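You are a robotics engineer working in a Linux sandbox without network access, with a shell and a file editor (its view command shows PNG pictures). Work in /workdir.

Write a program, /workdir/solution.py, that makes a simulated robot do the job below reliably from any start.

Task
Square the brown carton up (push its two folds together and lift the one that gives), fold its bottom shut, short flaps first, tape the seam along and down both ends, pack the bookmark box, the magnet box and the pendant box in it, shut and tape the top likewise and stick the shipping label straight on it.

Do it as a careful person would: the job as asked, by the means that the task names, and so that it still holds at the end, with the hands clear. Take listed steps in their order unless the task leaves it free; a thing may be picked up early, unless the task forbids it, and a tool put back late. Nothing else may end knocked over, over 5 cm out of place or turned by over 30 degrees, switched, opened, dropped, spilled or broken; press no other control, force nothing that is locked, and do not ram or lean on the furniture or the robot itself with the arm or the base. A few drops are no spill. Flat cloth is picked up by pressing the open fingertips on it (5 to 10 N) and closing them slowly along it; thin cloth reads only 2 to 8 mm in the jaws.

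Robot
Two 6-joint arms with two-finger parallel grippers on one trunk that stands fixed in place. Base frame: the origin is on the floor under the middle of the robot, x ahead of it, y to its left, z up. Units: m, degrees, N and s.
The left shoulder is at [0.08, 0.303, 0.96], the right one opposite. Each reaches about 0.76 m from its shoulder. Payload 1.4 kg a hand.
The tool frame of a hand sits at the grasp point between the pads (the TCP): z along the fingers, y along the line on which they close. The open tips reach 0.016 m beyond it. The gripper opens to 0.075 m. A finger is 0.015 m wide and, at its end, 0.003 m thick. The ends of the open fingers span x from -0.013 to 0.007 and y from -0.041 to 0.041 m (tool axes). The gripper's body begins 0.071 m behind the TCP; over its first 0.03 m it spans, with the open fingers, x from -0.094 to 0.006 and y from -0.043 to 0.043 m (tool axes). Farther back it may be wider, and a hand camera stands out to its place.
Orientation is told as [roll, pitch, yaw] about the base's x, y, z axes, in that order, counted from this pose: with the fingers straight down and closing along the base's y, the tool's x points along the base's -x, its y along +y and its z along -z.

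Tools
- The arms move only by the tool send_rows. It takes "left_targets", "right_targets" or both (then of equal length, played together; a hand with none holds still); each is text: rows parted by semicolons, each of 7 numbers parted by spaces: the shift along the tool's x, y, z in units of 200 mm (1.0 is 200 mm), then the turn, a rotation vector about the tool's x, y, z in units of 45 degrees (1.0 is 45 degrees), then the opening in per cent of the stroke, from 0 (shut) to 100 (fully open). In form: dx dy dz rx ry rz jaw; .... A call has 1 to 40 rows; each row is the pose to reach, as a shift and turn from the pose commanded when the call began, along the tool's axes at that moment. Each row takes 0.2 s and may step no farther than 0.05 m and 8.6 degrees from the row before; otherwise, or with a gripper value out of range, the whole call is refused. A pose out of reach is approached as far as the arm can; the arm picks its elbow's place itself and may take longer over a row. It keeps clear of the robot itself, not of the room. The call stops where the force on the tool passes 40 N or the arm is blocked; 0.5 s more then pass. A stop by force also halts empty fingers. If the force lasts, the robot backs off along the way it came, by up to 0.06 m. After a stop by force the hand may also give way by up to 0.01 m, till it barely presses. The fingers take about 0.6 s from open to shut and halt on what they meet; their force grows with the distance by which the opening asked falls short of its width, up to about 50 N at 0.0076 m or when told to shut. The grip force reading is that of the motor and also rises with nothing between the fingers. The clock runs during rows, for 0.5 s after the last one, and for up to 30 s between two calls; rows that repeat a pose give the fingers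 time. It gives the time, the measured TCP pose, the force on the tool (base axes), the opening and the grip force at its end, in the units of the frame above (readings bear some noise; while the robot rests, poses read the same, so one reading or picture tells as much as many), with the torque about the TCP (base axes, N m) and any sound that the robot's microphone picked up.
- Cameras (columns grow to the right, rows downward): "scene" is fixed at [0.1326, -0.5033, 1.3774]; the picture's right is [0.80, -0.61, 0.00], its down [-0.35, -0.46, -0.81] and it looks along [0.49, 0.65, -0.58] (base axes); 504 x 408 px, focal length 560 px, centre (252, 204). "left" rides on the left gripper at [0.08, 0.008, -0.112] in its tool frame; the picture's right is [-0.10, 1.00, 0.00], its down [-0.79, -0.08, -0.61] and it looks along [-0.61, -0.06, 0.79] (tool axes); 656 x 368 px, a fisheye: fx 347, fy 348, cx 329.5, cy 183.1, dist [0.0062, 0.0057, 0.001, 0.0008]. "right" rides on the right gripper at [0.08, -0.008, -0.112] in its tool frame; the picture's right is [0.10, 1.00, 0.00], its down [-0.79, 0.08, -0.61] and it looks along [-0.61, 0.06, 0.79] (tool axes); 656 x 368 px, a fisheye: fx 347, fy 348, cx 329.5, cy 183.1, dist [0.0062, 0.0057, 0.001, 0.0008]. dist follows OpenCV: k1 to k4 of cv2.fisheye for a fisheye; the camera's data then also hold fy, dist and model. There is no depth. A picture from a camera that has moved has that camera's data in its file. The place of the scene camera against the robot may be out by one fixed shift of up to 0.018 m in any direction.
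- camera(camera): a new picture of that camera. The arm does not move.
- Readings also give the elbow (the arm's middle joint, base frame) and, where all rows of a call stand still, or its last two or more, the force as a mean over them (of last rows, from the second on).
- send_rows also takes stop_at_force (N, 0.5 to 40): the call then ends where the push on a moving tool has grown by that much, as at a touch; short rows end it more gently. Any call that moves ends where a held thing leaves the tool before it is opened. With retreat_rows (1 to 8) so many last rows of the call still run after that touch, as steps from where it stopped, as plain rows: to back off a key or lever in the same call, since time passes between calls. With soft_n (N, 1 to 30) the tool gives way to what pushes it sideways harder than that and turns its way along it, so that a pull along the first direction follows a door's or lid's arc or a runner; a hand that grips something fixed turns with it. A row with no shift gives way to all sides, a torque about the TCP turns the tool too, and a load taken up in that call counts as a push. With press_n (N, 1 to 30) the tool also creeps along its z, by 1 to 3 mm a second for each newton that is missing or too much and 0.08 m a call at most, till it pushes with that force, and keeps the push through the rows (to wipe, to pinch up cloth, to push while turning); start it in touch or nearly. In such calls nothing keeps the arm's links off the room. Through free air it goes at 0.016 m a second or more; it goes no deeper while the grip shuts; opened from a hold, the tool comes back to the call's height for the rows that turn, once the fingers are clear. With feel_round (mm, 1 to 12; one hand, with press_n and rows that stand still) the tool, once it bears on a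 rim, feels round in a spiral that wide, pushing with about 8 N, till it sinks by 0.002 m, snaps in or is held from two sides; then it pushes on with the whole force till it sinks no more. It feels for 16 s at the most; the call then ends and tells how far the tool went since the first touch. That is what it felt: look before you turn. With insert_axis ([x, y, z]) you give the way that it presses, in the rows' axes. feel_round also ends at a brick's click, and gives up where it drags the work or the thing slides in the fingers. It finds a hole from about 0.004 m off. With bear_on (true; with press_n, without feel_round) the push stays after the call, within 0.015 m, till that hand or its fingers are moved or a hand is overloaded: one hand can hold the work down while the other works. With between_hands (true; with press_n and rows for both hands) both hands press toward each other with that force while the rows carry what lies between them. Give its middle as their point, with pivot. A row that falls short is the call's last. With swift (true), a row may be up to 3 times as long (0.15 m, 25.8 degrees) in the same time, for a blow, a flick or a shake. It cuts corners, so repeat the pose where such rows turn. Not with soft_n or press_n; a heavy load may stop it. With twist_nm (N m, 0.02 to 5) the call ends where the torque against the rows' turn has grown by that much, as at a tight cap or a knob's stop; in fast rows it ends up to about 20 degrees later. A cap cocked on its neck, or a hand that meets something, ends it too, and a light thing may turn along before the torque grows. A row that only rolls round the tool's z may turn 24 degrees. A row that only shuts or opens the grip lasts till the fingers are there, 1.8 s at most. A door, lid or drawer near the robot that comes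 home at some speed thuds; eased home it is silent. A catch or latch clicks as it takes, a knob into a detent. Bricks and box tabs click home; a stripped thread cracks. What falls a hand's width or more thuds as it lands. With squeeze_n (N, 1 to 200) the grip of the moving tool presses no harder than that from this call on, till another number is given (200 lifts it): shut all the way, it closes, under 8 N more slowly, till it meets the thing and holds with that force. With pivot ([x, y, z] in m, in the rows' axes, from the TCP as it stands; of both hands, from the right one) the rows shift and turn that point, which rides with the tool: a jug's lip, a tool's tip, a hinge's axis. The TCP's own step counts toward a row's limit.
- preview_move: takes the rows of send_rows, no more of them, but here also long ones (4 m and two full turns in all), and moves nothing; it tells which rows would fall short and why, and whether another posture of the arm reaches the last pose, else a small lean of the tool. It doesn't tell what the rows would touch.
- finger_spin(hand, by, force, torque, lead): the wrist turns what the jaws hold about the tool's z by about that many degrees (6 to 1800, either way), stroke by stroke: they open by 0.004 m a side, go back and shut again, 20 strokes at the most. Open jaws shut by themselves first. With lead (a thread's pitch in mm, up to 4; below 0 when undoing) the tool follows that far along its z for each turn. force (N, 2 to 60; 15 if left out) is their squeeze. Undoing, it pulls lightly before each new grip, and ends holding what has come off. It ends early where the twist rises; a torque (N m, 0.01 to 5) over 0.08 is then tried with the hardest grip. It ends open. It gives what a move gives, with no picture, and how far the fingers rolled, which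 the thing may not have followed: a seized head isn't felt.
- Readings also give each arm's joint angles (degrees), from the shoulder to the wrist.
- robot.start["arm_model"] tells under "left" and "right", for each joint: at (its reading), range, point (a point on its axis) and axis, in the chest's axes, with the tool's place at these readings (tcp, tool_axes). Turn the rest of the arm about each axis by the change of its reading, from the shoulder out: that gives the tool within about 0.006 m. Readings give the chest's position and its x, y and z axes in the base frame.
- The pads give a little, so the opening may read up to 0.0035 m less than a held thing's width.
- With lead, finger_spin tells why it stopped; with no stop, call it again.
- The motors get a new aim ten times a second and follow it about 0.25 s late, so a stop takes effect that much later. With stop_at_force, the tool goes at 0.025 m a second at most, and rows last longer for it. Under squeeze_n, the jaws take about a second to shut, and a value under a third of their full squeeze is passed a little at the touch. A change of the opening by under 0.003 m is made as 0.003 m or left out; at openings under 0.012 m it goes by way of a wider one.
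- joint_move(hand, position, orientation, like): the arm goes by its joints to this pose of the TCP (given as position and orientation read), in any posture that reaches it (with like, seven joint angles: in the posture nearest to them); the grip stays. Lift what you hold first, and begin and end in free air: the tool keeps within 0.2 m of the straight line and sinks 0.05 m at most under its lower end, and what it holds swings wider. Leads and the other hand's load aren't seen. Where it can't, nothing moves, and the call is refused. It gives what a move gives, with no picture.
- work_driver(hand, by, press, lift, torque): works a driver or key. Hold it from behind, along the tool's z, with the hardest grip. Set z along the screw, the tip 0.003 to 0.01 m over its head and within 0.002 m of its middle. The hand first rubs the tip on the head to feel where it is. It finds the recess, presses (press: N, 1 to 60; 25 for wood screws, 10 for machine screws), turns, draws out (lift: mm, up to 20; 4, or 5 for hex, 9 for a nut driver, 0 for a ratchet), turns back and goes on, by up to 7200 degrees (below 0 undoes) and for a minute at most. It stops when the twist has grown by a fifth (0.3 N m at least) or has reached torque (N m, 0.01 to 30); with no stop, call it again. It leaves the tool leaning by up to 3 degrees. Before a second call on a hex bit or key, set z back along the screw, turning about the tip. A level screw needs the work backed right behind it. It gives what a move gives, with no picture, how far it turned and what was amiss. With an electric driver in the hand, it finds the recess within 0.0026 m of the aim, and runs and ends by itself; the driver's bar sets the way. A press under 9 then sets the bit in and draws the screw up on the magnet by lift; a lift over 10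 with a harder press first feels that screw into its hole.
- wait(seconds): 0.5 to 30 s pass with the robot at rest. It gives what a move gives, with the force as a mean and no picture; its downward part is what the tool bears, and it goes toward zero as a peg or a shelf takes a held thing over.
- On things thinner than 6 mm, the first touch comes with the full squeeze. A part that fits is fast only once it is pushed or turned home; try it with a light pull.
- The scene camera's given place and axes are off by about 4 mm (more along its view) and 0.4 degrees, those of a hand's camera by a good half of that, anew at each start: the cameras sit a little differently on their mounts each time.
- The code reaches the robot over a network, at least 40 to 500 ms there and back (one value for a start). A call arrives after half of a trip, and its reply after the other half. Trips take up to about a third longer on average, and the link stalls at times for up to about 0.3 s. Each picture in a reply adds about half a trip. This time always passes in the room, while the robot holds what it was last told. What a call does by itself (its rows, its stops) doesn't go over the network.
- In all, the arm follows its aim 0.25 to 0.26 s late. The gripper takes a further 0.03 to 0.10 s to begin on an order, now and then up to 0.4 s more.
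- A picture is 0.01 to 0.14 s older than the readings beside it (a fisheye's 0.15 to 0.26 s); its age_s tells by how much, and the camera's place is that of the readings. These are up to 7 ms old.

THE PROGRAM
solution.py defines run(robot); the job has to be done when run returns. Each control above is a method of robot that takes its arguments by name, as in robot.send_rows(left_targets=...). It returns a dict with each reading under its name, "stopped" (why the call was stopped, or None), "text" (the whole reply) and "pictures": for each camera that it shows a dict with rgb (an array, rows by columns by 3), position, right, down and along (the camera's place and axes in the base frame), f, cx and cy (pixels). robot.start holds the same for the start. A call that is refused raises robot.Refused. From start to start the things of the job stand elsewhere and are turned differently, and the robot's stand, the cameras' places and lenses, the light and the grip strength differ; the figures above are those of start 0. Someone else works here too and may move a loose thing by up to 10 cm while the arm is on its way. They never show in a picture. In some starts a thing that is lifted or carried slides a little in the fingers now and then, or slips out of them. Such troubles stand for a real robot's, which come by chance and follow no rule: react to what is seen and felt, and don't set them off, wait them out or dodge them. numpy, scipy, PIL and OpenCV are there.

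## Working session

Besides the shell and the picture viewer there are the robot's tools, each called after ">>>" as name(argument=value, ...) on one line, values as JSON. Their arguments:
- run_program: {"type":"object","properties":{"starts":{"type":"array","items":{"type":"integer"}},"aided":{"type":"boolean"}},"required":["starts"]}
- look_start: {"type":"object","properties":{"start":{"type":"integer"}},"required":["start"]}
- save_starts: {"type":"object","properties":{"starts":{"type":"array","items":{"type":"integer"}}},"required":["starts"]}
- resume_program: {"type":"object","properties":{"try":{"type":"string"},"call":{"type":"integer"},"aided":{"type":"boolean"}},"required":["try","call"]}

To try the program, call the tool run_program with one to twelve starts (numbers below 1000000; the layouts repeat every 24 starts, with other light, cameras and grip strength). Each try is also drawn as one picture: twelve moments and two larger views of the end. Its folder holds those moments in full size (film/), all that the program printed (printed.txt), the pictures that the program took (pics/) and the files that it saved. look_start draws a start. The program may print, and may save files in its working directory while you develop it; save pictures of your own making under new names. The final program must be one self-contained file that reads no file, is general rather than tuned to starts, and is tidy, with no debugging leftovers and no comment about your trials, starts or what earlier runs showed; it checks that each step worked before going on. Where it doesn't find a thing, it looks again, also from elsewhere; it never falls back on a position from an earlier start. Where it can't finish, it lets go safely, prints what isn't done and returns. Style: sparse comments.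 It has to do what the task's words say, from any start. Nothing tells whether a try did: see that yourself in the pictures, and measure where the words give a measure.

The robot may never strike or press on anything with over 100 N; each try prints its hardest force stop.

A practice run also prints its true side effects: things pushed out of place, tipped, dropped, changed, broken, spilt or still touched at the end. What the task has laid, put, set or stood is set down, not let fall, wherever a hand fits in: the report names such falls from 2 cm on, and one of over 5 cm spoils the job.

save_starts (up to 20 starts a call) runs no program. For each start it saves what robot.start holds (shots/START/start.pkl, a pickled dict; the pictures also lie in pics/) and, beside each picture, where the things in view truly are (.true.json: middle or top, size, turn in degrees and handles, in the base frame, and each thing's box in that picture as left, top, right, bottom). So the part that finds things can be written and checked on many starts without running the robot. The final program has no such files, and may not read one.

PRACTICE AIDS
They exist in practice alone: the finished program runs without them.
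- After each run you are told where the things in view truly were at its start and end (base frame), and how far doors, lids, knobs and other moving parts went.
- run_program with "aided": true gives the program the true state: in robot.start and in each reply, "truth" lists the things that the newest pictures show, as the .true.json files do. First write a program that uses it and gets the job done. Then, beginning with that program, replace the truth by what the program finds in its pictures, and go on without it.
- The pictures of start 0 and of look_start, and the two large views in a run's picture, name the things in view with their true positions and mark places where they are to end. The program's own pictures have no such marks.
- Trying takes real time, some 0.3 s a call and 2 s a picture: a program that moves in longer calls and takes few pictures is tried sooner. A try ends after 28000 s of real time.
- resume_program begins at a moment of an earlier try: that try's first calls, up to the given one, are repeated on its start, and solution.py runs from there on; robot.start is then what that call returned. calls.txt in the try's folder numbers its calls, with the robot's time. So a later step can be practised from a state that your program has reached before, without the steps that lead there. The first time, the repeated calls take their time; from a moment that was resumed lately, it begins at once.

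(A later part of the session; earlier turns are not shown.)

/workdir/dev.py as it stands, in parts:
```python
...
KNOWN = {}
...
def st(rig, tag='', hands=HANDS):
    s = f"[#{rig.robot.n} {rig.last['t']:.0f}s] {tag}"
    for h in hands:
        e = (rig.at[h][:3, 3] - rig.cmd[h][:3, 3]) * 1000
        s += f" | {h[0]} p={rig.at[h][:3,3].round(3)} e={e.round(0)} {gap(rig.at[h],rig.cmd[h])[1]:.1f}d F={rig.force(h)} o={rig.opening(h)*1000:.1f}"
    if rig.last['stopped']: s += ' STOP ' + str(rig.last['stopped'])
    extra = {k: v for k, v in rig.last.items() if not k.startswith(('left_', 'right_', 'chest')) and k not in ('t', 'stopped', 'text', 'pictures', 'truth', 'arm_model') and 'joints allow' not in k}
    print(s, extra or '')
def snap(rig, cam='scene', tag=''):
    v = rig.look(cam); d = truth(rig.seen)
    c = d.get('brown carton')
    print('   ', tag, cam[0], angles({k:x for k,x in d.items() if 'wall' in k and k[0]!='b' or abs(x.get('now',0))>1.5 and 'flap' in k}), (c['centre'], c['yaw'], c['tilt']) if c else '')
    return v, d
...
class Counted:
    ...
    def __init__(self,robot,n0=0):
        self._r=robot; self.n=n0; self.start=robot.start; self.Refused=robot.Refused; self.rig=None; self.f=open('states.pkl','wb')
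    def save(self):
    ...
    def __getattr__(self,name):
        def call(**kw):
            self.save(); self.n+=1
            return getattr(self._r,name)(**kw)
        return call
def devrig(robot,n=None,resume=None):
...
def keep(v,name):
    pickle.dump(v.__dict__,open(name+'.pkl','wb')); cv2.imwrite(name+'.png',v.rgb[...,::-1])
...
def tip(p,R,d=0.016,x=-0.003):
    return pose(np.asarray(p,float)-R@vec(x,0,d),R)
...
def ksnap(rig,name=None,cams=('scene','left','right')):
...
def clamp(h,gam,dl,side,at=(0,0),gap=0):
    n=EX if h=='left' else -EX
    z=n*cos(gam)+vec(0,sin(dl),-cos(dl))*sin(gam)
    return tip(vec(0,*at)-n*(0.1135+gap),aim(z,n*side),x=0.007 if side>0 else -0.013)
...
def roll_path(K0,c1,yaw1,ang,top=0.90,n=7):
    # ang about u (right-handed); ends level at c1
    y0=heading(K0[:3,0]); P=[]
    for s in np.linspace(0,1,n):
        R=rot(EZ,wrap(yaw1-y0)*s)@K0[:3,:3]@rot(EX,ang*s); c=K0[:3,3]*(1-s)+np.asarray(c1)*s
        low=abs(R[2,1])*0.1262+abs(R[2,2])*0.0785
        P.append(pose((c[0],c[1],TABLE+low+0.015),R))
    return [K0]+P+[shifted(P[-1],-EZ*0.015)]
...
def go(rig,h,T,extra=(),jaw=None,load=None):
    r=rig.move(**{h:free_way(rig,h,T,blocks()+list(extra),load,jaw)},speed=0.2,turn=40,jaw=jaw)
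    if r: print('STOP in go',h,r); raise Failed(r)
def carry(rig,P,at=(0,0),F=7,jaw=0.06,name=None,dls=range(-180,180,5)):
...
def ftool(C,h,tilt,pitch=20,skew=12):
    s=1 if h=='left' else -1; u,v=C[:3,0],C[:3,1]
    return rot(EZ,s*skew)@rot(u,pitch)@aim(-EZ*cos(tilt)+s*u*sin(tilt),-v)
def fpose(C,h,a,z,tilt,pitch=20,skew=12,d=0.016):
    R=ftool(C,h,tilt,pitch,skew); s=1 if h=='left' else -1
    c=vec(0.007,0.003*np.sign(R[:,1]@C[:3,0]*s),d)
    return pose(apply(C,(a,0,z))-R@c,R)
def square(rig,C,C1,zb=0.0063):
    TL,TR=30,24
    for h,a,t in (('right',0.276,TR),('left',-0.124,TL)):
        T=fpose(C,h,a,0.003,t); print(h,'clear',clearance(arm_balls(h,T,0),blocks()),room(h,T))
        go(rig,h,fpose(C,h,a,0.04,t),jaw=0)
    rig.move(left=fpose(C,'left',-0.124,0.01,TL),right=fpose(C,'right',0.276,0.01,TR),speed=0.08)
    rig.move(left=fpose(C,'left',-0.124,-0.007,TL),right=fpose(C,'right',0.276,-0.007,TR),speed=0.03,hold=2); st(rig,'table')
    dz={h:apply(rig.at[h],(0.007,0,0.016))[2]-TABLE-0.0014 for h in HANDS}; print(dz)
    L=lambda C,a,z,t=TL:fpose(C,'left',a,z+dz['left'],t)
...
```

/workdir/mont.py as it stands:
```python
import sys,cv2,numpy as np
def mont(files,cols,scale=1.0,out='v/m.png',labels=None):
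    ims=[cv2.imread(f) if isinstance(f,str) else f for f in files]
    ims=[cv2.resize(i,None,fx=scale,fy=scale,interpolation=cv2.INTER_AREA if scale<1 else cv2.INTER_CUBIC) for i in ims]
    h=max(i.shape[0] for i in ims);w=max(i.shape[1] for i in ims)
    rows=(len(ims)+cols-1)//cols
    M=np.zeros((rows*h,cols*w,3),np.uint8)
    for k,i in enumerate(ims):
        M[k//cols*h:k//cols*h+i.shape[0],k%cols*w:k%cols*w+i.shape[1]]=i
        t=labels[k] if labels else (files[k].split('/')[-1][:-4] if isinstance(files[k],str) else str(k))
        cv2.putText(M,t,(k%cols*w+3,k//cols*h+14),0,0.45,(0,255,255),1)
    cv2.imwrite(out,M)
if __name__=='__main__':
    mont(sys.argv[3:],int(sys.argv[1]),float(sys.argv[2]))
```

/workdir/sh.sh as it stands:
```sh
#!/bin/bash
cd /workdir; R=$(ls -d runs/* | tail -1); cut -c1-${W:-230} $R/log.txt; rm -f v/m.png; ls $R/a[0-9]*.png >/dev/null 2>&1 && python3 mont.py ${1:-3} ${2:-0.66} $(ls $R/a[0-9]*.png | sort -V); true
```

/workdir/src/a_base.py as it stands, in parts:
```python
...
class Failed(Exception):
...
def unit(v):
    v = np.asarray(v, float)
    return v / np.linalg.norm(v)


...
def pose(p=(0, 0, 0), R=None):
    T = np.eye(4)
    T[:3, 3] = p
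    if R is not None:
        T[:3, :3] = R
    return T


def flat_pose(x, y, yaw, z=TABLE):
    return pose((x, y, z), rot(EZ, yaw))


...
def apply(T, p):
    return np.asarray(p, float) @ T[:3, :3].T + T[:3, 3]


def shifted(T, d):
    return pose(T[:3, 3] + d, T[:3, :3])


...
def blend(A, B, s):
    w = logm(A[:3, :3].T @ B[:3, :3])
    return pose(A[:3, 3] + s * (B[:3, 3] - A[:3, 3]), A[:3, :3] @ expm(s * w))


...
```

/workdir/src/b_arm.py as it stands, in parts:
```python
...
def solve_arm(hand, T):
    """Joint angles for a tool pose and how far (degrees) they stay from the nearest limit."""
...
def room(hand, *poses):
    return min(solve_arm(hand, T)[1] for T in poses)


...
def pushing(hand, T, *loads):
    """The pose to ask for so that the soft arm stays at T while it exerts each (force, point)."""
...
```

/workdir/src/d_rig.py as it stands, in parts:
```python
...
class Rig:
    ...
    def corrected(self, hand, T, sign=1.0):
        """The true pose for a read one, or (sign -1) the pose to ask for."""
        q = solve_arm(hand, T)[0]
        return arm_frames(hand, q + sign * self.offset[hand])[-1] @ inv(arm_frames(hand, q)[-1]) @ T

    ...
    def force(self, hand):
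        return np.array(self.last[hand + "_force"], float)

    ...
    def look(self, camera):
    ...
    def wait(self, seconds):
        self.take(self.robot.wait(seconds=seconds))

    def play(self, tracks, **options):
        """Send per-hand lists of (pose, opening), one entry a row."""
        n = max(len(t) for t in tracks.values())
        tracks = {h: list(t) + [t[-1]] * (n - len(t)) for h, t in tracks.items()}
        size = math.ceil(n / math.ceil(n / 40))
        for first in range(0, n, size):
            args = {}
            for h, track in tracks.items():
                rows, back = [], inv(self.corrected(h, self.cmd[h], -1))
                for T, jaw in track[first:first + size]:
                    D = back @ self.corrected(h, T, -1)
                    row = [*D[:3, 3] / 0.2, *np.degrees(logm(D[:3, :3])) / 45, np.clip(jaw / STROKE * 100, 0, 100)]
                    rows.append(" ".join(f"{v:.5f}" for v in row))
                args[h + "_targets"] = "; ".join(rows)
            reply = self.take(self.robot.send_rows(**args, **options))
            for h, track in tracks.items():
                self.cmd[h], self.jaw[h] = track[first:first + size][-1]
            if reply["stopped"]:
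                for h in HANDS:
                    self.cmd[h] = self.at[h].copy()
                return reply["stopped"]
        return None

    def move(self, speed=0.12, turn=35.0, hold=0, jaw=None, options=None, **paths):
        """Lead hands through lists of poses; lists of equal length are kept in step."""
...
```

View /workdir/runs/024_start1/film.png

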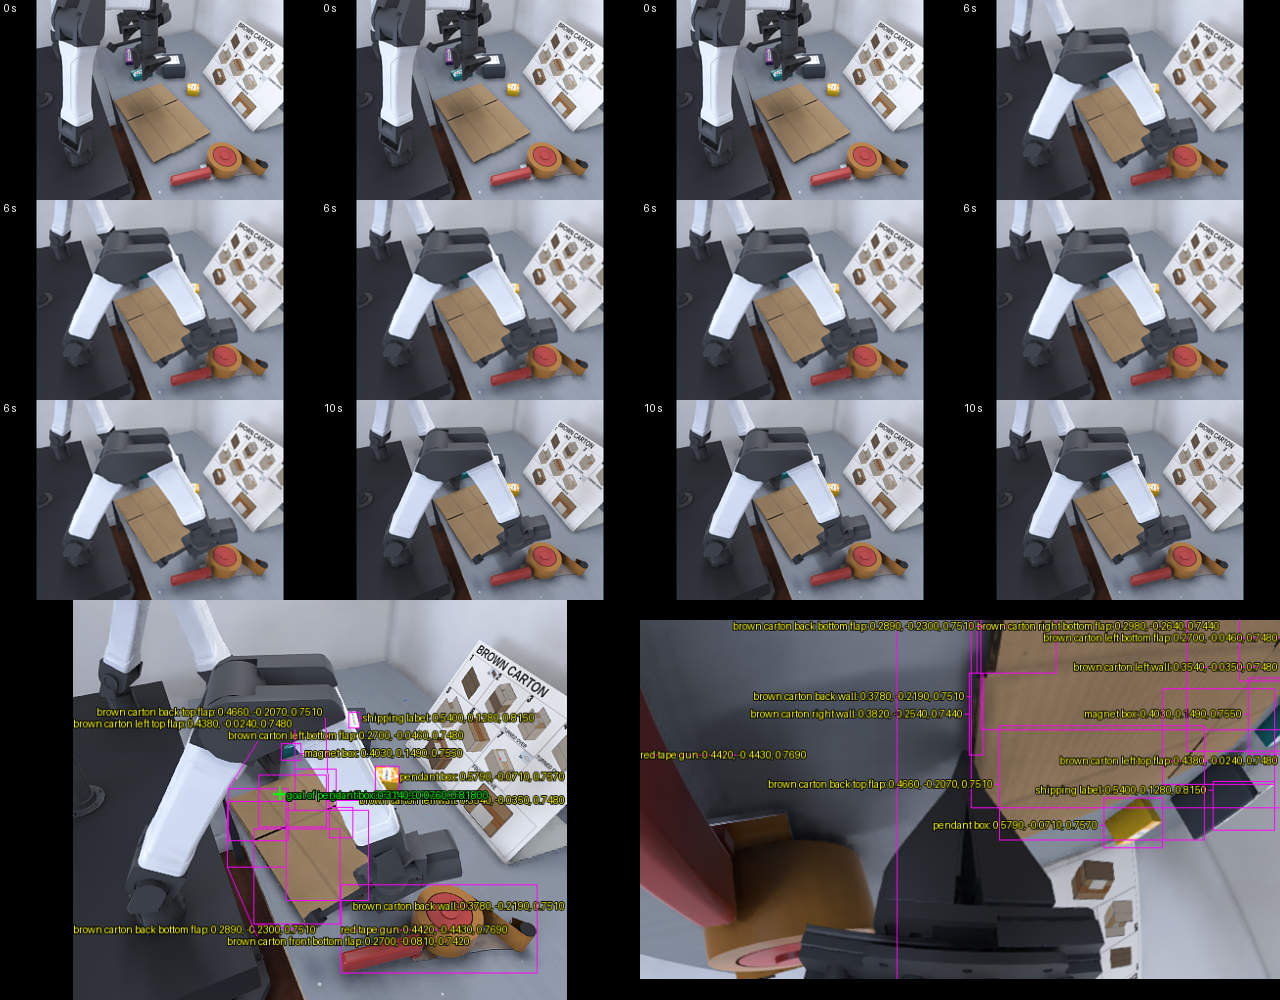

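```bash
cd /workdir
for r in 020 021 022; do echo == $r; cut -c1-210 runs/${r}_start1/log.txt | tail -14; done; ls runs/021_start1
```

```text
== 020
     l lW=135 rW=135 ([0.374, -0.174, 0.742], -83.0, 0)
[#36 39s] over 170 | r p=[ 0.368 -0.192  0.858] e=[0. 0. 0.] 0.0d F=[0.  0.8 3.2] o=0.0 STOP stopped in row 4 (right hand): the force on the tool passed its limit at 45 N (the readings are from after the stop);
     l lW=135 rW=135 ([0.373, -0.178, 0.742], -84.0, 0)
      a0 ([0.373, -0.178, 0.742], -84.0, 0) None []
[#39 42s] back 130 | r p=[ 0.365 -0.198  0.864] e=[0. 0. 0.] 0.0d F=[ 0.5 -1.9  7.3] o=0.0 STOP stopped in row 10 (right hand): the force on the tool passed its limit at 45 N (the readings are from after the st
     l ft=2 lW=135 rW=135 ([0.371, -0.183, 0.743], -84.0, 2)
[#41 46s] back 110 | r p=[ 0.373 -0.226  0.868] e=[ -4.   6. -18.] 4.3d F=[1.9 0.6 0. ] o=0.0 {'stops so far': '2, the hardest at 45 N'}
     l lW=122 rW=122 ([0.375, -0.179, 0.742], -85.0, 0)
[#43 47s] back 100 | r p=[ 0.376 -0.249  0.874] e=[ -4.   7. -19.] 4.5d F=[1.8 0.3 0. ] o=0.0 {'stops so far': '2, the hardest at 45 N'}
     l lW=114 rW=114 ([0.375, -0.179, 0.742], -85.0, 0)
     l lW=92 rW=92 ([0.375, -0.179, 0.742], -85.0, 0)
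      a1 ([0.375, -0.179, 0.742], -85.0, 0) ([0.442, -0.443, 0.769], 0) []
     l lW=92 rW=92 ([0.375, -0.179, 0.742], -85.0, 0)
     l lW=92 rW=92 ([0.375, -0.179, 0.742], -85.0, 0)
== 021
[#39 54s] carried | l p=[ 0.381 -0.026  0.877] e=[ 1.  3. -1.] 0.7d F=[-1.1  1.8 -1.1] o=60.4 | r p=[ 0.378 -0.251  0.88 ] e=[ 0. -2. -4.] 1.1d F=[ 1.1 -1.8 -1.5] o=60.2 
    K (array([ 0.36 , -0.137,  0.858]), 'u', array([ 0.04, -0.93,  0.38]), 'v', array([1.  , 0.04, 0.  ])) lW=50
[#41 56s] carried | l p=[0.408 0.015 0.861] e=[ 1.  0. -2.] 0.5d F=[-0.6  2.8  1. ] o=60.4 | r p=[ 0.376 -0.206  0.872] e=[ 0. -2.  0.] 0.6d F=[-0.7 -2.2  0.3] o=60.2 
    K (array([ 0.345, -0.094,  0.862]), 'u', array([-0.09, -0.91,  0.41]), 'v', array([ 1. , -0.1, -0. ])) lW=49
    K (array([ 0.354, -0.078,  0.812]), 'u', array([-0.08, -1.  , -0.  ]), 'v', array([ 1.  , -0.08,  0.  ])) lW=65
   clamp left [ 7.8 18.  45.  -1. ]
   clamp right [15.9 30.  60.   1. ]
[#47 68s] clamped | l p=[0.379 0.06  0.841] e=[29. 18. -2.] 10.2d F=[ 2.8 23.8  4.6] o=59.7 | r p=[ 0.324 -0.197  0.855] e=[ 0. -3. 16.] 4.0d F=[ -1.5 -17.   12.2] o=59.0 
    K (array([ 0.365, -0.074,  0.818]), 'u', array([-0.23, -0.97,  0.  ]), 'v', array([ 0.97, -0.23, -0.  ])) lW=94
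[#49 72s] carried | l p=[0.385 0.028 0.93 ] e=[ 0. -1.  0.] 0.4d F=[ 0.2  0.6 -0.5] o=60.4 | r p=[ 0.349 -0.205  0.935] e=[-2.  1.  1.] 0.6d F=[-1.4  0.9  0.5] o=60.2 
    K (array([ 0.344, -0.106,  0.818]), 'u', array([-0.26, -0.97,  0.  ]), 'v', array([ 0.97, -0.26,  0.  ])) lW=82
[#51 75s] carried | l p=[0.413 0.013 0.882] e=[-2.  0. -0.] 0.4d F=[ 0.9 -0.2  0.8] o=60.4 | r p=[ 0.39  -0.219  0.922] e=[15.  2. 35.] 10.1d F=[-1.  -2.8 22.1] o=59.3 
    K (array([ 0.351, -0.106,  0.822]), 'u', array([-0.26, -0.97,  0.  ]), 'v', array([ 0.96, -0.26, -0.09])) kt=7 lW=83
    K (array([ 0.344, -0.122,  0.817]), 'u', array([-0.24, -0.97, -0.  ]), 'v', array([ 0.97, -0.24, -0.07])) kt=9 lW=70
== 022
[#32 49s] over | r p=[ 0.372 -0.182  0.856] e=[-1. -8.  9.] 2.6d F=[-0.7 -2.6  4.6] o=0.0 
     l lW=135 rW=135 ([0.376, -0.174, 0.742], -83.0, 0)
    K (array([ 0.375, -0.17 ,  0.819]), 'u', array([ 0.12, -0.99,  0.  ]), 'v', array([ 0.99,  0.12, -0.  ])) lW=93
   clamp left [12.5 26.  50.  -1. ]
   clamp right [-19.6  30.   80.    1. ]
a00.pkl
a00.png
a01.pkl
a01.png
a02.pkl
a02.png
a03.pkl
a03.png
a10.pkl
a10.png
a11.pkl
a11.png
a12.pkl
a12.png
a13.pkl
a13.png
calls.txt
film
film.png
log.txt
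pics
printed.txt
solution.py
states.pkl
```

```bash
cd /workdir; python3 - <<'E'
import re
s=open('dev.py').read()
i=s.index('def square(')
s=s[:i]+'''def touch(rig,goals,most=12):
    # goals: hand -> pose about 4 mm over the table; returns how far under it each hand met the table
    rig.move(**{h:shifted(T,EZ*0.004) for h,T in goals.items()},speed=0.08)
    rig.move(**goals,speed=0.02,hold=1)
    f0={h:rig.force(h)[2] for h in goals}; lag0={h:rig.at[h][2,3]-rig.cmd[h][2,3] for h in goals}; out={}
    for i in range(1,most):
        todo=[h for h in goals if h not in out]
        if not todo: break
        rig.move(**{h:shifted(goals[h],-EZ*0.001*i) for h in todo},hold=1)
        for h in todo:
            lag=rig.at[h][2,3]-rig.cmd[h][2,3]-lag0[h]; f=rig.force(h)[2]-f0[h]
            print('   ',h[0],i,round((rig.at[h][2,3]-goals[h][2,3])*1000,1),round(lag*1000,1),round(f,1))
            if lag>0.0012 and f>2 or f>7: out[h]=(rig.at[h][2,3]-goals[h][2,3],rig.cmd[h][2,3]-goals[h][2,3])
    return out
def square(rig,C,C1,zb=0.0063):
    TL,TR=30,24
    for h,a,t in (('right',0.276,TR),('left',-0.12,TL)):
        go(rig,h,fpose(C,h,a,0.04,t),jaw=0)
    o=touch(rig,{'left':fpose(C,'left',-0.12,0.0028+0.003,TL),'right':fpose(C,'right',0.276,0.0023+0.003,TR)}); st(rig,'table')
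    dz={'left':o['left'][1]+0.003+0.001,'right':o['right'][0]+0.003}; print(o)
    C=C@pose((-0.01,0,0))
    L=lambda C,a,z,t=TL:fpose(C,'left',a,z+dz['left'],t)
    Rr=lambda C,a,z,t=TR:fpose(C,'right',a,z+dz['right'],t)
    want=Rr(C,0.28,0.0023+zb)
    for i in range(2):
        rig.move(left=L(C,-0.11,0.0028),right=[Rr(C,0.284-0.002*i,0.0023+zb)],speed=0.03,hold=1)
        e=rig.at['right'][2,3]-want[2,3]; dz['right']-=e; print('e',e)
    def g(th,F,tl=30,C=C,zl=0.0028):
        u=C[:3,0]; a,z=0.15*cos(th),0.15*(sin(th)-sin(2)); w=unit(u*(0.22+a)+EZ*z)
        A,B=L(C,-0.11,zl,tl),Rr(C,0.11+a,0.0023+zb+z); tp=lambda T:apply(T,(0.007,0,0.016))
        return pushing('left',A,(u*F*np.dot(w,u),tp(A))),pushing('right',B,(-w*F,tp(B)))
    for seq in ([(2,0)],[(2,6)],[(8,8)],[(8,11)],[(8,14)],[(8,17)],[(8,20)],[(8,25)],[(14,16),(20,12),(30,9),(40,7),(50,5),(60,4),(70,3),(80,3),(86,3,35)],[(86,3,35,blend(C,C1,s),0.008) for s in (0,0.5,1)]):
        if len(seq)==1 and KNOWN.get('left wall',{'now':0})['now']>5: continue
        P=[g(*s) for s in seq]
        rig.move(left=[p[0] for p in P],right=[p[1] for p in P],speed=0.06 if len(seq)>1 else 0.03,hold=2)
        st(rig,str(seq[-1][:2])); v,d=snap(rig,'left')
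        if rig.last['stopped'] or seq==[(8,25)] and KNOWN['left wall']['now']<4: raise Failed('stop')
    u=C1[:3,0]
    def corner(th,F,t=-40,lift=0):
        p=apply(C1,(0.1115+0.15*cos(th)+0.003,0,0.004+0.15*sin(th)+0.003+lift))
        dirn=unit(-EZ*cos(max(0,115-th))-u*sin(max(0,115-th)))
        return pushing('right',tip(p,ftool(C1,'right',t,10,0),0.003),(dirn*F,p))
    rig.move(right=[corner(88,4),corner(97,6)],hold=2,speed=0.04); snap(rig,'left')
    rig.move(left=[L(C1,-0.15,0.04,35),L(C1,-0.26,0.15,35)]); snap(rig,'left')
    rig.move(right=[corner(t,6) for t in (105,115,125,134)],speed=0.05); rig.wait(15); st(rig,f'over',['right']); snap(rig,'left')
    rig.move(right=[corner(t,3) for t in (125,115,105)]+[shifted(corner(95,0),u*0.01+EZ*0.04)],speed=0.05)
    return ksnap(rig)
'''
open('dev.py','w').write(s)
E
```

```text
(no output)
```

>>> run_program(starts=[1], aided=true)

```text
start 1: the program ran to its end; ended at 92 s after 55 calls; force stops 0; side effects: none; picture: runs/025_start1/film.png
truly, at the start (base frame, m): brown carton middle [0.359, -0.075, 0.742], turned -83.0 degrees; bookmark box middle [0.398, 0.344, 0.751], turned 74.0 degrees; brown carton inside top [0.315, -0.081, 0.818], turned -83.0 degrees; magnet box middle [0.403, 0.149, 0.755], turned -177.0 degrees; pendant box middle [0.579, -0.071, 0.757], turned 59.0 degrees; shipping label middle [0.54, 0.128, 0.815], turned -110.0 degrees; brown carton left bottom flap middle [0.27, -0.051, 0.748], turned to 0.0 degrees (shut 90.0, open 0.0); brown carton left wall middle [0.354, -0.04, 0.748], turned to 2.0 degrees (shut 90.0, open 0.0); brown carton front bottom flap middle [0.271, -0.087, 0.742], turned to 0.0 degrees (shut 90.0, open 0.0); brown carton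 back wall middle [0.378, -0.224, 0.751], turned to 178.0 degrees (shut 90.0, open 0.0); brown carton back bottom flap middle [0.29, -0.235, 0.751], turned to 0.0 degrees (shut 90.0, open 0.0); brown carton left top flap middle [0.439, -0.03, 0.748], turned to 0.0 degrees (shut 90.0, open 0.0); brown carton front top flap middle [0.447, -0.064, 0.742], turned to 0.0 degrees (shut 90.0, open 0.0); brown carton right bottom flap middle [0.298, -0.27, 0.744], turned to -0.0 degrees (shut 90.0, open 0.0); brown carton right wall middle [0.383, -0.259, 0.744], turned to 2.0 degrees (shut 90.0, open 0.0); brown carton back top flap middle [0.466, -0.212, 0.751], turned to 0.0 degrees (shut 90.0, open 0.0)
truly, at the end (base frame, m): brown carton middle [0.386, -0.085, 0.742], turned -101.0 degrees; bookmark box middle [0.398, 0.344, 0.751], turned 74.0 degrees; magnet box middle [0.403, 0.149, 0.755], turned -177.0 degrees; pendant box middle [0.579, -0.071, 0.757], turned 59.0 degrees; shipping label middle [0.54, 0.128, 0.815], turned -110.0 degrees; brown carton left wall middle [0.403, 0.004, 0.816], turned to 73.1 degrees (shut 90.0, open 0.0); brown carton right wall middle [0.359, -0.216, 0.815], turned to 73.1 degrees (shut 90.0, open 0.0); brown carton left bottom flap middle [0.32, 0.02, 0.816], turned to -0.0 degrees (shut 90.0, open 0.0); brown carton left top flap middle [0.487, -0.013, 0.816], turned to -0.0 degrees (shut 90.0, open 0.0); brown carton right top flap middle [0.443, -0.232, 0.815], turned to -0.0 degrees (shut 90.0, open 0.0); brown carton right bottom flap middle [0.276, -0.199, 0.815], turned to -0.0 degrees (shut 90.0, open 0.0); brown carton back wall middle [0.377, -0.127, 0.889], turned to 106.9 degrees (shut 90.0, open 0.0); brown carton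 back top flap middle [0.464, -0.145, 0.889], turned to 0.0 degrees (shut 90.0, open 0.0); brown carton back bottom flap middle [0.29, -0.11, 0.889], turned to 0.0 degrees (shut 90.0, open 0.0); label feeder middle [0.564, 0.119, 0.777], turned -110.0 degrees; brown carton front bottom flap middle [0.299, -0.067, 0.742], turned to 0.1 degrees (shut 90.0, open 0.0)
truly, parts that move: brown carton left bottom flap turns from 90 (shut) to 0 (open) degrees: 0 at the start, 0 to 0 on the way, -0 at the end; brown carton left wall turns from 90 (shut) to 0 (open) degrees: 2 at the start, 2 to 122.6 on the way, 73.1 at the end; brown carton front bottom flap turns from 90 (shut) to 0 (open) degrees: 0 at the start, 0 to 0.1 on the way, 0.1 at the end; brown carton back wall turns from 90 (shut) to 0 (open) degrees: 178 at the start, 57.4 to 178 on the way, 106.9 at the end; brown carton back bottom flap turns from 90 (shut) to 0 (open) degrees: 0 at the start, 0 to 0 on the way, 0 at the end; brown carton left top flap turns from 90 (shut) to 0 (open) degrees: 0 at the start, 0 to 0 on the way, -0 at the end; brown carton front top flap turns from 90 (shut) to 0 (open) degrees: 0 at the start, 0 to 0 on the way, 0 at the end; brown carton right bottom flap turns from 90 (shut) to 0 (open) degrees: -0 at the start, -0 to -0 on the way, -0 at the end
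```

```bash
cd /workdir; W=190 ./sh.sh 4 0.6
```

```text
    l 1 -2.0 -0.7 -1.0
    r 1 0.3 -0.7 0.7
    l 2 -2.6 -0.2 -0.2
    r 2 -1.1 -1.1 0.8
    l 3 -3.9 -0.6 -0.4
    r 3 -2.0 -0.9 0.1
    l 4 -3.9 0.4 -0.3
    r 4 -3.2 -1.2 0.2
    l 5 -5.2 0.1 -1.2
    r 5 -5.0 -2.0 0.3
    l 6 -5.6 0.7 4.9
    r 6 -5.6 -1.6 1.1
    l 7 -5.8 1.5 9.9
    r 7 -5.8 -0.8 2.5
    r 8 -6.0 -0.0 5.1
    r 9 -6.0 1.0 3.8
    r 10 -6.1 1.9 8.2
[#14 17s] table | l p=[0.342 0.056 0.754] e=[-1.  1.  1.] 0.5d F=[-3.9  5.8 10.9] o=0.0 | r p=[ 0.394 -0.358  0.754] e=[-0. -0.  4.] 0.2d F=[-2.8 -1.6  9.1] o=0.0 
{'left': (np.float64(-0.005790691394980119), np.float64(-0.007000000000000006)), 'right': (np.float64(-0.006115948696762352), np.float64(-0.010000000000000009))}
e -9.655392262386542e-06
e 0.00029336495904119797
[#17 21s] (2, 0) | l p=[0.342 0.056 0.754] e=[-1.  1.  1.] 0.4d F=[-1.1  3.3  7.3] o=0.0 | r p=[ 0.391 -0.333  0.76 ] e=[ 0. -1.  0.] 0.5d F=[ 1.2 -1.1 -1.2] o=0.0 
     l lW=2 rW=2 ([0.358, -0.066, 0.742], -82.0, 0)
[#19 23s] (2, 6) | l p=[0.342 0.054 0.755] e=[ -8.  17. -11.] 5.3d F=[-4.6 10.5  7.3] o=0.0 | r p=[ 0.388 -0.331  0.761] e=[  7. -16.  -4.] 5.0d F=[ 0.8 -4.7  0. ] o=0.0 
     l lW=2 rW=2 ([0.357, -0.065, 0.742], -83.0, 0)
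[#21 25s] (8, 8) | l p=[0.342 0.054 0.756] e=[-10.  22. -16.] 6.8d F=[-2.5  9.8  6. ] o=0.0 | r p=[ 0.389 -0.33   0.776] e=[ 12. -21.  -5.] 6.9d F=[ 2.  -8.2 -0.4] o=0.0 
     l lW=2 rW=2 ([0.358, -0.065, 0.746], -82.0, 2)
[#23 27s] (8, 11) | l p=[0.342 0.053 0.756] e=[-12.  30. -22.] 9.3d F=[-5.8 14.8  8.2] o=0.0 | r p=[ 0.388 -0.329  0.776] e=[ 15. -28.  -8.] 9.2d F=[ -0.3 -10.7   0.5] o=0.0 
     l lW=2 rW=2 ([0.357, -0.065, 0.746], -83.0, 2)
[#25 28s] (8, 14) | l p=[0.343 0.051 0.757] e=[-14.  36. -29.] 11.5d F=[-3.3 13.9  2.1] o=0.0 | r p=[ 0.388 -0.329  0.776] e=[ 20. -36. -11.] 11.9d F=[  0.6 -11.7   0. ] o=0.0 
     l lW=2 rW=2 ([0.359, -0.066, 0.746], -83.0, 2)
[#27 30s] (8, 17) | l p=[0.344 0.05  0.757] e=[-15.  43. -36.] 13.8d F=[-4.  16.2  2. ] o=0.0 | r p=[ 0.388 -0.329  0.776] e=[ 24. -43. -15.] 14.7d F=[  1.4 -14.6   0.8] o=0.0 
     l lW=2 rW=2 ([0.358, -0.066, 0.746], -83.0, 2)
[#29 32s] (8, 20) | l p=[0.344 0.049 0.758] e=[-16.  50. -44.] 16.2d F=[-3.2 20.1  3.7] o=0.0 | r p=[ 0.388 -0.328  0.776] e=[ 28. -50. -18.] 17.3d F=[  0.9 -18.3   0.9] o=0.0 
     l lW=2 rW=2 ([0.359, -0.067, 0.746], -83.0, 2)
[#31 34s] (8, 25) | l p=[0.344 0.048 0.758] e=[-18.  60. -57.] 20.2d F=[-2.4 22.5  0. ] o=0.0 | r p=[ 0.385 -0.326  0.777] e=[ 33. -59. -25.] 21.4d F=[  3.1 -22.9   1. ] o=0.0 
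     l lW=8 rW=8 ([0.359, -0.067, 0.742], -83.0, 0)
[#33 38s] (86, 3) | l p=[0.344 0.056 0.754] e=[-2.  7. -4.] 2.2d F=[-3.8  6.4  8.6] o=0.0 | r p=[ 0.376 -0.189  0.909] e=[6. 1. 4.] 1.8d F=[ 0.4 -1.8  3.6] o=0.0 
     l lW=89 rW=89 ([0.36, -0.067, 0.743], -82.0, 1)
[#35 41s] (86, 3) | l p=[0.411 0.022 0.757] e=[ 1.  8. -5.] 2.5d F=[-0.6  3.2 -0.9] o=0.0 | r p=[ 0.371 -0.224  0.909] e=[ 4. -0.  4.] 1.2d F=[ 0.5 -1.5  3.5] o=0.0 
     l lW=89 rW=89 ([0.391, -0.101, 0.744], -100.0, 1)
     l lW=92 rW=92 ([0.391, -0.101, 0.744], -100.0, 1)
     l lW=90 rW=90 
[#42 65s] over | r p=[ 0.382 -0.134  0.872] e=[ -9. -36.  26.] 1.6d F=[-2.8 -2.   1.6] o=0.0 
     l lW=123 rW=123 ([0.39, -0.095, 0.742], -100.0, 0)
    K (array([ 0.387, -0.104,  0.816]), 'u', array([-0.19, -0.98, -0.  ]), 'v', array([ 0.98, -0.19,  0.  ])) lW=75
   clamp left [17.1 26.  60.  -1. ]
   clamp right [11.4 30.  65.   1. ]
[#48 83s] clamped | l p=[0.409 0.021 0.834] e=[ 1.  2. -2.] 1.0d F=[ 0.9 -1.4 -0.7] o=75.0 | r p=[ 0.351 -0.261  0.856] e=[ -6. -32.  22.] 0.3d F=[ 0.4  0.3 -1.9] o=75.0 
    K (array([ 0.383, -0.117,  0.813]), 'u', array([-0.17, -0.99, -0.01]), 'v', array([ 0.99, -0.17, -0.  ])) lW=68
[#50 86s] carried | l p=[0.411 0.019 0.914] e=[ 2. -0. -0.] 0.7d F=[-2.1  0.5  1. ] o=75.0 | r p=[ 0.356 -0.262  0.938] e=[ -7. -32.  22.] 0.8d F=[-1.3  2.2  0.2] o=75.0 
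    K (array([ 0.381, -0.108,  0.814]), 'u', array([-0.2 , -0.98, -0.  ]), 'v', array([ 0.98, -0.2 ,  0.  ])) lW=72
[#52 89s] carried | l p=[0.405 0.022 0.872] e=[-1.  1.  2.] 0.4d F=[-0.1  0.   1.2] o=75.0 | r p=[ 0.358 -0.261  0.894] e=[ -7. -32.  23.] 1.0d F=[-0.9  0.2  1.1] o=75.0 
    K (array([ 0.381, -0.106,  0.815]), 'u', array([-0.2 , -0.98, -0.  ]), 'v', array([ 0.98, -0.2 ,  0.  ])) lW=73
    K (array([ 0.381, -0.106,  0.815]), 'u', array([-0.2 , -0.98, -0.  ]), 'v', array([ 0.98, -0.2 ,  0.  ])) lW=73
```

```bash
cd /workdir; python3 - <<'E'
s=open('dev.py').read()
s=s.replace("""            return getattr(self._r,name)(**kw)
""","""            r=getattr(self._r,name)(**kw)
            odd={k:v for k,v in r.items() if not k.startswith(('left_','right_','chest')) and k not in('t','stopped','text','pictures','truth','arm_model','stops so far')}
            if name!='camera': self.txt.write(f'#{self.n} {name} '+r['text']+'\\n'); self.txt.flush()
            if odd and name!='camera': print(f'   !#{self.n}',str(odd)[:300])
            return r
""").replace("self.f=open('states.pkl','wb')","self.f=open('states.pkl','wb'); self.txt=open('texts.txt','w')")
s=s.replace("""    print(s, extra or '')""","""    print(s)""")
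i=s.index("    u=C1[:3,0]\n    def corner")
s=s[:i]+"    return overbend(rig,C1,dz)\ndef overbend(rig,C1,dz):\n    L=lambda C,a,z,t=30:fpose(C,'left',a,z+dz['left'],t)\n"+s[i:]
open('dev.py','w').write(s)
E
cat > solution.py <<'E'
import sys; sys.path.insert(0,'/workdir')
from dev import *
def run(robot):
    rig=devrig(robot,1,('025_start1',36))
    overbend(rig,flat_pose(0.39,-0.10,-100),{'left':-0.003})
E
```

```text
(no output)
```

>>> resume_program(try="025_start1", call=36, aided=true)

```text
start 1: the program ran to its end; ended at 69 s after 9 calls; force stops 0; side effects: none; picture: runs/026_start1/film.png
truly, at the start (base frame, m): brown carton middle [0.359, -0.075, 0.742], turned -83.0 degrees; bookmark box middle [0.398, 0.344, 0.751], turned 74.0 degrees; brown carton inside top [0.315, -0.081, 0.818], turned -83.0 degrees; magnet box middle [0.403, 0.149, 0.755], turned -177.0 degrees; pendant box middle [0.579, -0.071, 0.757], turned 59.0 degrees; shipping label middle [0.54, 0.128, 0.815], turned -110.0 degrees; brown carton left bottom flap middle [0.27, -0.051, 0.748], turned to 0.0 degrees (shut 90.0, open 0.0); brown carton left wall middle [0.354, -0.04, 0.748], turned to 2.0 degrees (shut 90.0, open 0.0); brown carton front bottom flap middle [0.271, -0.087, 0.742], turned to 0.0 degrees (shut 90.0, open 0.0); brown carton back wall middle [0.378, -0.224, 0.751], turned to 178.0 degrees (shut 90.0, open 0.0); brown carton back bottom flap middle [0.29, -0.235, 0.751], turned to 0.0 degrees (shut 90.0, open 0.0); brown carton left top flap middle [0.439, -0.03, 0.748], turned to 0.0 degrees (shut 90.0, open 0.0); brown carton front top flap middle [0.447, -0.064, 0.742], turned to 0.0 degrees (shut 90.0, open 0.0); brown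 carton right bottom flap middle [0.298, -0.27, 0.744], turned to -0.0 degrees (shut 90.0, open 0.0); brown carton right wall middle [0.383, -0.259, 0.744], turned to 2.0 degrees (shut 90.0, open 0.0); brown carton back top flap middle [0.466, -0.212, 0.751], turned to 0.0 degrees (shut 90.0, open 0.0)
truly, at the end (base frame, m): brown carton middle [0.391, -0.081, 0.742], turned -101.0 degrees; bookmark box middle [0.398, 0.344, 0.751], turned 74.0 degrees; brown carton inside top [0.347, -0.073, 0.818], turned -101.0 degrees; magnet box middle [0.403, 0.149, 0.755], turned -177.0 degrees; pendant box middle [0.579, -0.071, 0.757], turned 59.0 degrees; shipping label middle [0.54, 0.128, 0.815], turned -110.0 degrees; brown carton back wall middle [0.384, -0.119, 0.89], turned to 105.1 degrees (shut 90.0, open 0.0); brown carton right wall middle [0.366, -0.21, 0.816], turned to 74.9 degrees (shut 90.0, open 0.0); brown carton back bottom flap middle [0.296, -0.103, 0.89], turned to 0.0 degrees (shut 90.0, open 0.0); brown carton back top flap middle [0.471, -0.136, 0.89], turned to 0.0 degrees (shut 90.0, open 0.0); brown carton right bottom flap middle [0.283, -0.194, 0.815], turned to -0.0 degrees (shut 90.0, open 0.0); brown carton right top flap middle [0.45, -0.226, 0.815], turned to -0.0 degrees (shut 90.0, open 0.0); brown carton left wall middle [0.408, 0.009, 0.817], turned to 74.9 degrees (shut 90.0, open 0.0); label feeder middle [0.564, 0.119, 0.777], turned -110.0 degrees; brown carton left bottom flap middle [0.325, 0.025, 0.817], turned to -0.0 degrees (shut 90.0, open 0.0); brown carton left top flap middle [0.492, -0.007, 0.817], turned to -0.0 degrees (shut 90.0, open 0.0)
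truly, parts that move: brown carton left bottom flap turns from 90 (shut) to 0 (open) degrees: 0 at the start, 0 to 0 on the way, -0 at the end; brown carton left wall turns from 90 (shut) to 0 (open) degrees: 2 at the start, 2 to 122.5 on the way, 74.9 at the end; brown carton front bottom flap turns from 90 (shut) to 0 (open) degrees: 0 at the start, 0 to 0.2 on the way, 0.2 at the end; brown carton back wall turns from 90 (shut) to 0 (open) degrees: 178 at the start, 57.5 to 178 on the way, 105.1 at the end; brown carton back bottom flap turns from 90 (shut) to 0 (open) degrees: 0 at the start, 0 to 0 on the way, 0 at the end; brown carton left top flap turns from 90 (shut) to 0 (open) degrees: 0 at the start, 0 to 0 on the way, -0 at the end; brown carton front top flap turns from 90 (shut) to 0 (open) degrees: 0 at the start, 0 to 0 on the way, 0 at the end; brown carton right bottom flap turns from 90 (shut) to 0 (open) degrees: -0 at the start, -0 to -0 on the way, -0 at the end
```

```bash
cd /workdir; W=330 ./sh.sh 4 0.6; R=$(ls -d runs/* | tail -1); head -24 $R/texts.txt | cut -c1-400
```

```text
   !#37 {"right joints allow a turn about the tool's z of": [60.0, -180.0]}
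     l lW=92 rW=92 ([0.391, -0.101, 0.744], -100.0, 1)
   !#39 {"left joints allow a turn about the tool's z of": [130.0, -110.0]}
     l lW=90 rW=90 
   !#41 {'right hand out of reach, approached as far as the arm can': 'row 7 (row 7: joint 4 at its end (1 is at the shoulder); short by 0.01 m and 0.0 degrees)', "right joints allow a turn about the tool's z of": [50.0, -10.0]}
[#42 65s] over | r p=[ 0.382 -0.134  0.871] e=[ -8. -36.  26.] 1.6d F=[-1.6 -1.2  1.5] o=0.0
     l lW=122 rW=122 ([0.391, -0.094, 0.742], -100.0, 0)
   !#44 {"right joints allow a turn about the tool's z of": [70.0, -170.0]}
    K (array([ 0.387, -0.1  ,  0.816]), 'u', array([-0.19, -0.98, -0.  ]), 'v', array([ 0.98, -0.19,  0.  ])) lW=75
#37 send_rows t: 44.8
left_position: [0.4072, 0.0175, 0.7669]
left_orientation: [-38.3, -17.5, 4.5]
left_force: [-0.5, 2.4, -0.8]
left_mean force: [-0.71, 2.55, -0.1]
left_torque: [0.05, -0.01, 0.01]
left_opening: 0.0
left_gripper_force: 41.4
left_joint angles: [27.7, 39.5, 0.0, 116.2, -11.0, 66.5, 33.7]
left_elbow: [0.2259, 0.2129, 1.1641]
right_position: [0.3738, -0.2001, 0.9048]
right_orientation: [-42.4, -13.0, -8.6]
right_force: [0.4, -3.5, 10.4]
right_mean force: [0.49, -3.12, 10.56]
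right_torque: [-0.11, -0.02, 0.07]
right_opening: 0.0
right_gripper_force: 41.6
right_joint angles: [31.1, 39.5, 0.0, 78.3, 85.1, 128.6, 52.9]
right_elbow: [0.2212, -0.2029, 1.1642]
right joints allow a turn about the tool's z of: [60.0, -180.0]
chest position: [0.0002, 0.0, 0.96]
chest axes: [[1.0, 0.0, 0.0001], [0.0, 1.0, -0.0001], [-0.0001, 0.0001, 1.0]]
#39 send_rows t: 47.4
left_position: [0.4349, 0.1609, 0.9054]
```

```bash
cd /workdir
python3 - <<'E'
s=open('dev.py').read()
s=s.replace("ftool(C1,'right',t,10,0)","ftool(C1,'right',t,28,0)")
s=s.replace("""if not k.startswith(('left_','right_','chest')) and k not in('t','stopped','text','pictures','truth','arm_model','stops so far')}""","""if not k.startswith(('left_','right_','chest')) and 'joints allow' not in k and k not in('t','stopped','text','pictures','truth','arm_model','stops so far')}""")
open('dev.py','w').write(s)
s=open('src/d_rig.py').read()
s=s.replace("""                    D = back @ self.corrected(h, T, -1)
""","""                    D = back @ self.corrected(h, T, -1)
                    if room(h, self.corrected(h, T, -1)) < 0: print("OUT OF REACH", h, solve_arm(h, T))
""")
open('src/d_rig.py','w').write(s)
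E
cat > solution.py <<'E'
import sys; sys.path.insert(0,'/workdir')
from dev import *
def run(robot):
    rig=devrig(robot,1,('025_start1',36))
    K=overbend(rig,flat_pose(0.39,-0.10,-100),{'left':-0.003})
    K=carry(rig,roll_path(K,(0.37,-0.1,0),-100,-90),at=(0,0.015),name='a1',jaw=0.075,dls=range(50,100,5),F=6)
E
```

```text
(no output)
```

>>> resume_program(try="025_start1", call=36, aided=true)

```text
start 1: the program ran to its end; ended at 90 s after 19 calls; force stops 0; side effects: order back top is still touched; order right top is still touched; picture: runs/027_start1/film.png
truly, at the start (base frame, m): brown carton middle [0.359, -0.075, 0.742], turned -83.0 degrees; bookmark box middle [0.398, 0.344, 0.751], turned 74.0 degrees; brown carton inside top [0.315, -0.081, 0.818], turned -83.0 degrees; magnet box middle [0.403, 0.149, 0.755], turned -177.0 degrees; pendant box middle [0.579, -0.071, 0.757], turned 59.0 degrees; shipping label middle [0.54, 0.128, 0.815], turned -110.0 degrees; brown carton left bottom flap middle [0.27, -0.051, 0.748], turned to 0.0 degrees (shut 90.0, open 0.0); brown carton left wall middle [0.354, -0.04, 0.748], turned to 2.0 degrees (shut 90.0, open 0.0); brown carton front bottom flap middle [0.271, -0.087, 0.742], turned to 0.0 degrees (shut 90.0, open 0.0); brown carton back wall middle [0.378, -0.224, 0.751], turned to 178.0 degrees (shut 90.0, open 0.0); brown carton back bottom flap middle [0.29, -0.235, 0.751], turned to 0.0 degrees (shut 90.0, open 0.0); brown carton left top flap middle [0.439, -0.03, 0.748], turned to 0.0 degrees (shut 90.0, open 0.0); brown carton front top flap middle [0.447, -0.064, 0.742], turned to 0.0 degrees (shut 90.0, open 0.0); brown carton right bottom flap middle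 [0.298, -0.27, 0.744], turned to -0.0 degrees (shut 90.0, open 0.0); brown carton right wall middle [0.383, -0.259, 0.744], turned to 2.0 degrees (shut 90.0, open 0.0); brown carton back top flap middle [0.466, -0.212, 0.751], turned to 0.0 degrees (shut 90.0, open 0.0)
truly, at the end (base frame, m): brown carton middle [0.362, -0.126, 0.743], turned -99.0 degrees; bookmark box middle [0.398, 0.344, 0.751], turned 74.0 degrees; brown carton inside top [0.319, -0.119, 0.82], turned -99.0 degrees; magnet box middle [0.403, 0.149, 0.755], turned -177.0 degrees; pendant box middle [0.579, -0.071, 0.757], turned 59.0 degrees; shipping label middle [0.54, 0.128, 0.815], turned -110.0 degrees; brown carton left wall middle [0.382, -0.015, 0.82], turned to 90.6 degrees (shut 90.0, open 0.0); brown carton left top flap middle [0.466, -0.029, 0.818], turned to 0.4 degrees (shut 90.0, open 0.0); brown carton right wall middle [0.345, -0.235, 0.82], turned to 90.6 degrees (shut 90.0, open 0.0); brown carton right top flap middle [0.429, -0.248, 0.818], turned to 1.4 degrees (shut 90.0, open 0.0); brown carton back wall middle [0.365, -0.124, 0.896], turned to 89.4 degrees (shut 90.0, open 0.0); brown carton back top flap middle [0.451, -0.139, 0.885], turned to 14.0 degrees (shut 90.0, open 0.0); brown carton left bottom flap middle [0.298, -0.001, 0.821], turned to -0.0 degrees (shut 90.0, open 0.0); brown carton right bottom flap middle [0.262, -0.221, 0.821], turned to -0.0 degrees (shut 90.0, open 0.0); brown carton back bottom flap middle [0.278, -0.11, 0.898], turned to 0.0 degrees (shut 90.0, open 0.0); label feeder middle [0.564, 0.119, 0.777], turned -110.0 degrees
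truly, parts that move: brown carton left bottom flap turns from 90 (shut) to 0 (open) degrees: 0 at the start, 0 to 0 on the way, -0 at the end; brown carton left wall turns from 90 (shut) to 0 (open) degrees: 2 at the start, 2 to 135 on the way, 90.6 at the end; brown carton front bottom flap turns from 90 (shut) to 0 (open) degrees: 0 at the start, 0 to 0.1 on the way, 0.1 at the end; brown carton back wall turns from 90 (shut) to 0 (open) degrees: 178 at the start, 45 to 178 on the way, 89.4 at the end; brown carton back bottom flap turns from 90 (shut) to 0 (open) degrees: 0 at the start, 0 to 0 on the way, 0 at the end; brown carton left top flap turns from 90 (shut) to 0 (open) degrees: 0 at the start, 0 to 2.1 on the way, 0.4 at the end; brown carton front top flap turns from 90 (shut) to 0 (open) degrees: 0 at the start, 0 to 1.1 on the way, 1.1 at the end; brown carton right bottom flap turns from 90 (shut) to 0 (open) degrees: -0 at the start, -0 to -0 on the way, -0 at the end
```

```bash
cd /workdir; W=230 ./sh.sh 4 0.6
```

```text
     l lW=92 rW=92 ([0.391, -0.101, 0.744], -99.0, 1)
     l lW=90 rW=90 ([0.391, -0.101, 0.742], -99.0, 0)
[#42 66s] over | r p=[ 0.383 -0.108  0.854] e=[-3. -9.  9.] 3.4d F=[-1.3 -3.2  3.6] o=0.0
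     l lt=2 lW=135 rW=135 ([0.391, -0.097, 0.742], -100.0, 0)
    K (array([ 0.392, -0.094,  0.819]), 'u', array([-0.17, -0.99,  0.  ]), 'v', array([ 0.99, -0.17,  0.  ])) lW=92
   clamp left [16.5 26.  60.  -1. ]
   clamp right [14.5 40.  60.   1. ]
[#48 82s] clamped | l p=[0.418 0.038 0.833] e=[ 7.  9. -4.] 3.5d F=[0.1 7.  1.3] o=75.0 | r p=[ 0.365 -0.22   0.838] e=[ 4. -5. -2.] 2.3d F=[-1.4 -7.  -1.4] o=75.0
    K (array([ 0.392, -0.093,  0.819]), 'u', array([-0.19, -0.98,  0.  ]), 'v', array([ 0.98, -0.19, -0.  ])) lW=91
[#50 85s] carried | l p=[0.413 0.024 0.913] e=[ 2.  0. -1.] 1.0d F=[0.2 1.2 0.6] o=75.0 | r p=[ 0.366 -0.222  0.921] e=[-1. -1. -1.] 0.9d F=[-1.1  1.3  0.9] o=75.0
    K (array([ 0.366, -0.113,  0.817]), 'u', array([-0.17, -0.98,  0.  ]), 'v', array([ 0.98, -0.17,  0.  ])) lW=99
[#52 88s] carried | l p=[0.403 0.025 0.876] e=[-3.  4.  6.] 2.1d F=[0.3 5.4 4.9] o=75.0 | r p=[ 0.385 -0.22   0.914] e=[18.  7. 38.] 12.8d F=[ 1.3 -1.3 19.1] o=74.5
    K (array([ 0.364, -0.112,  0.817]), 'u', array([-0.17, -0.99,  0.  ]), 'v', array([ 0.99, -0.17, -0.  ])) kt=12 lW=100
    K (array([ 0.364, -0.125,  0.82 ]), 'u', array([-0.17, -0.99,  0.  ]), 'v', array([ 0.99, -0.17, -0.02])) kt=14 lW=91
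```

View /workdir/v/m.png

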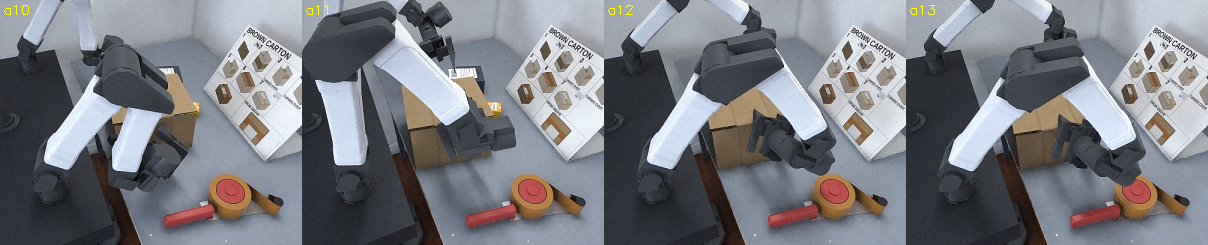

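```bash
cd /workdir; cat > solution.py <<'E'
import sys; sys.path.insert(0,'/workdir')
from dev import *
def run(robot):
    rig=devrig(robot,1,('027_start1',48))
    K0=pose((0.392,-0.094,0.819),rot(EZ,-99.8)); P=roll_path(K0,(0.37,-0.1,0),-100,-90)
    H={'left':(26,60,-1),'right':(40,60,1)}
    ps=lambda h,K,g=0:K@clamp(h,*H[h],(0,0.015),g)
    def pr(h,K,F):
        n=K[:3,0]*(1 if h=='left' else -1); T=ps(h,K); return pushing(h,T,(n*F+EZ*0.4,apply(T,(0,0,0.016))))
    keep(rig.look('left'),'a0');keep(rig.look('right'),'a1')
    for i,K in enumerate(P[1:5]):
        rig.move(**{h:[pr(h,K,6)] for h in HANDS},speed=0.05,turn=25,hold=1); st(rig,'carried'); Kt=ksnap(rig)
        print('     want',K[:3,3].round(3),K[:3,1].round(2))
        for h in HANDS:
            print('     ',h,[ (apply(inv(Kt)@rig.at[h],(x,y,0.016))*1000).round(0) for y in (-0.039,0.039) for x in ((0.007,) if H[h][2]>0 else (-0.013,))])
        if i<3: keep(rig.look('left'),f'a{2*i+2}');keep(rig.look('right'),f'a{2*i+3}')
E
```

```text
(no output)
```

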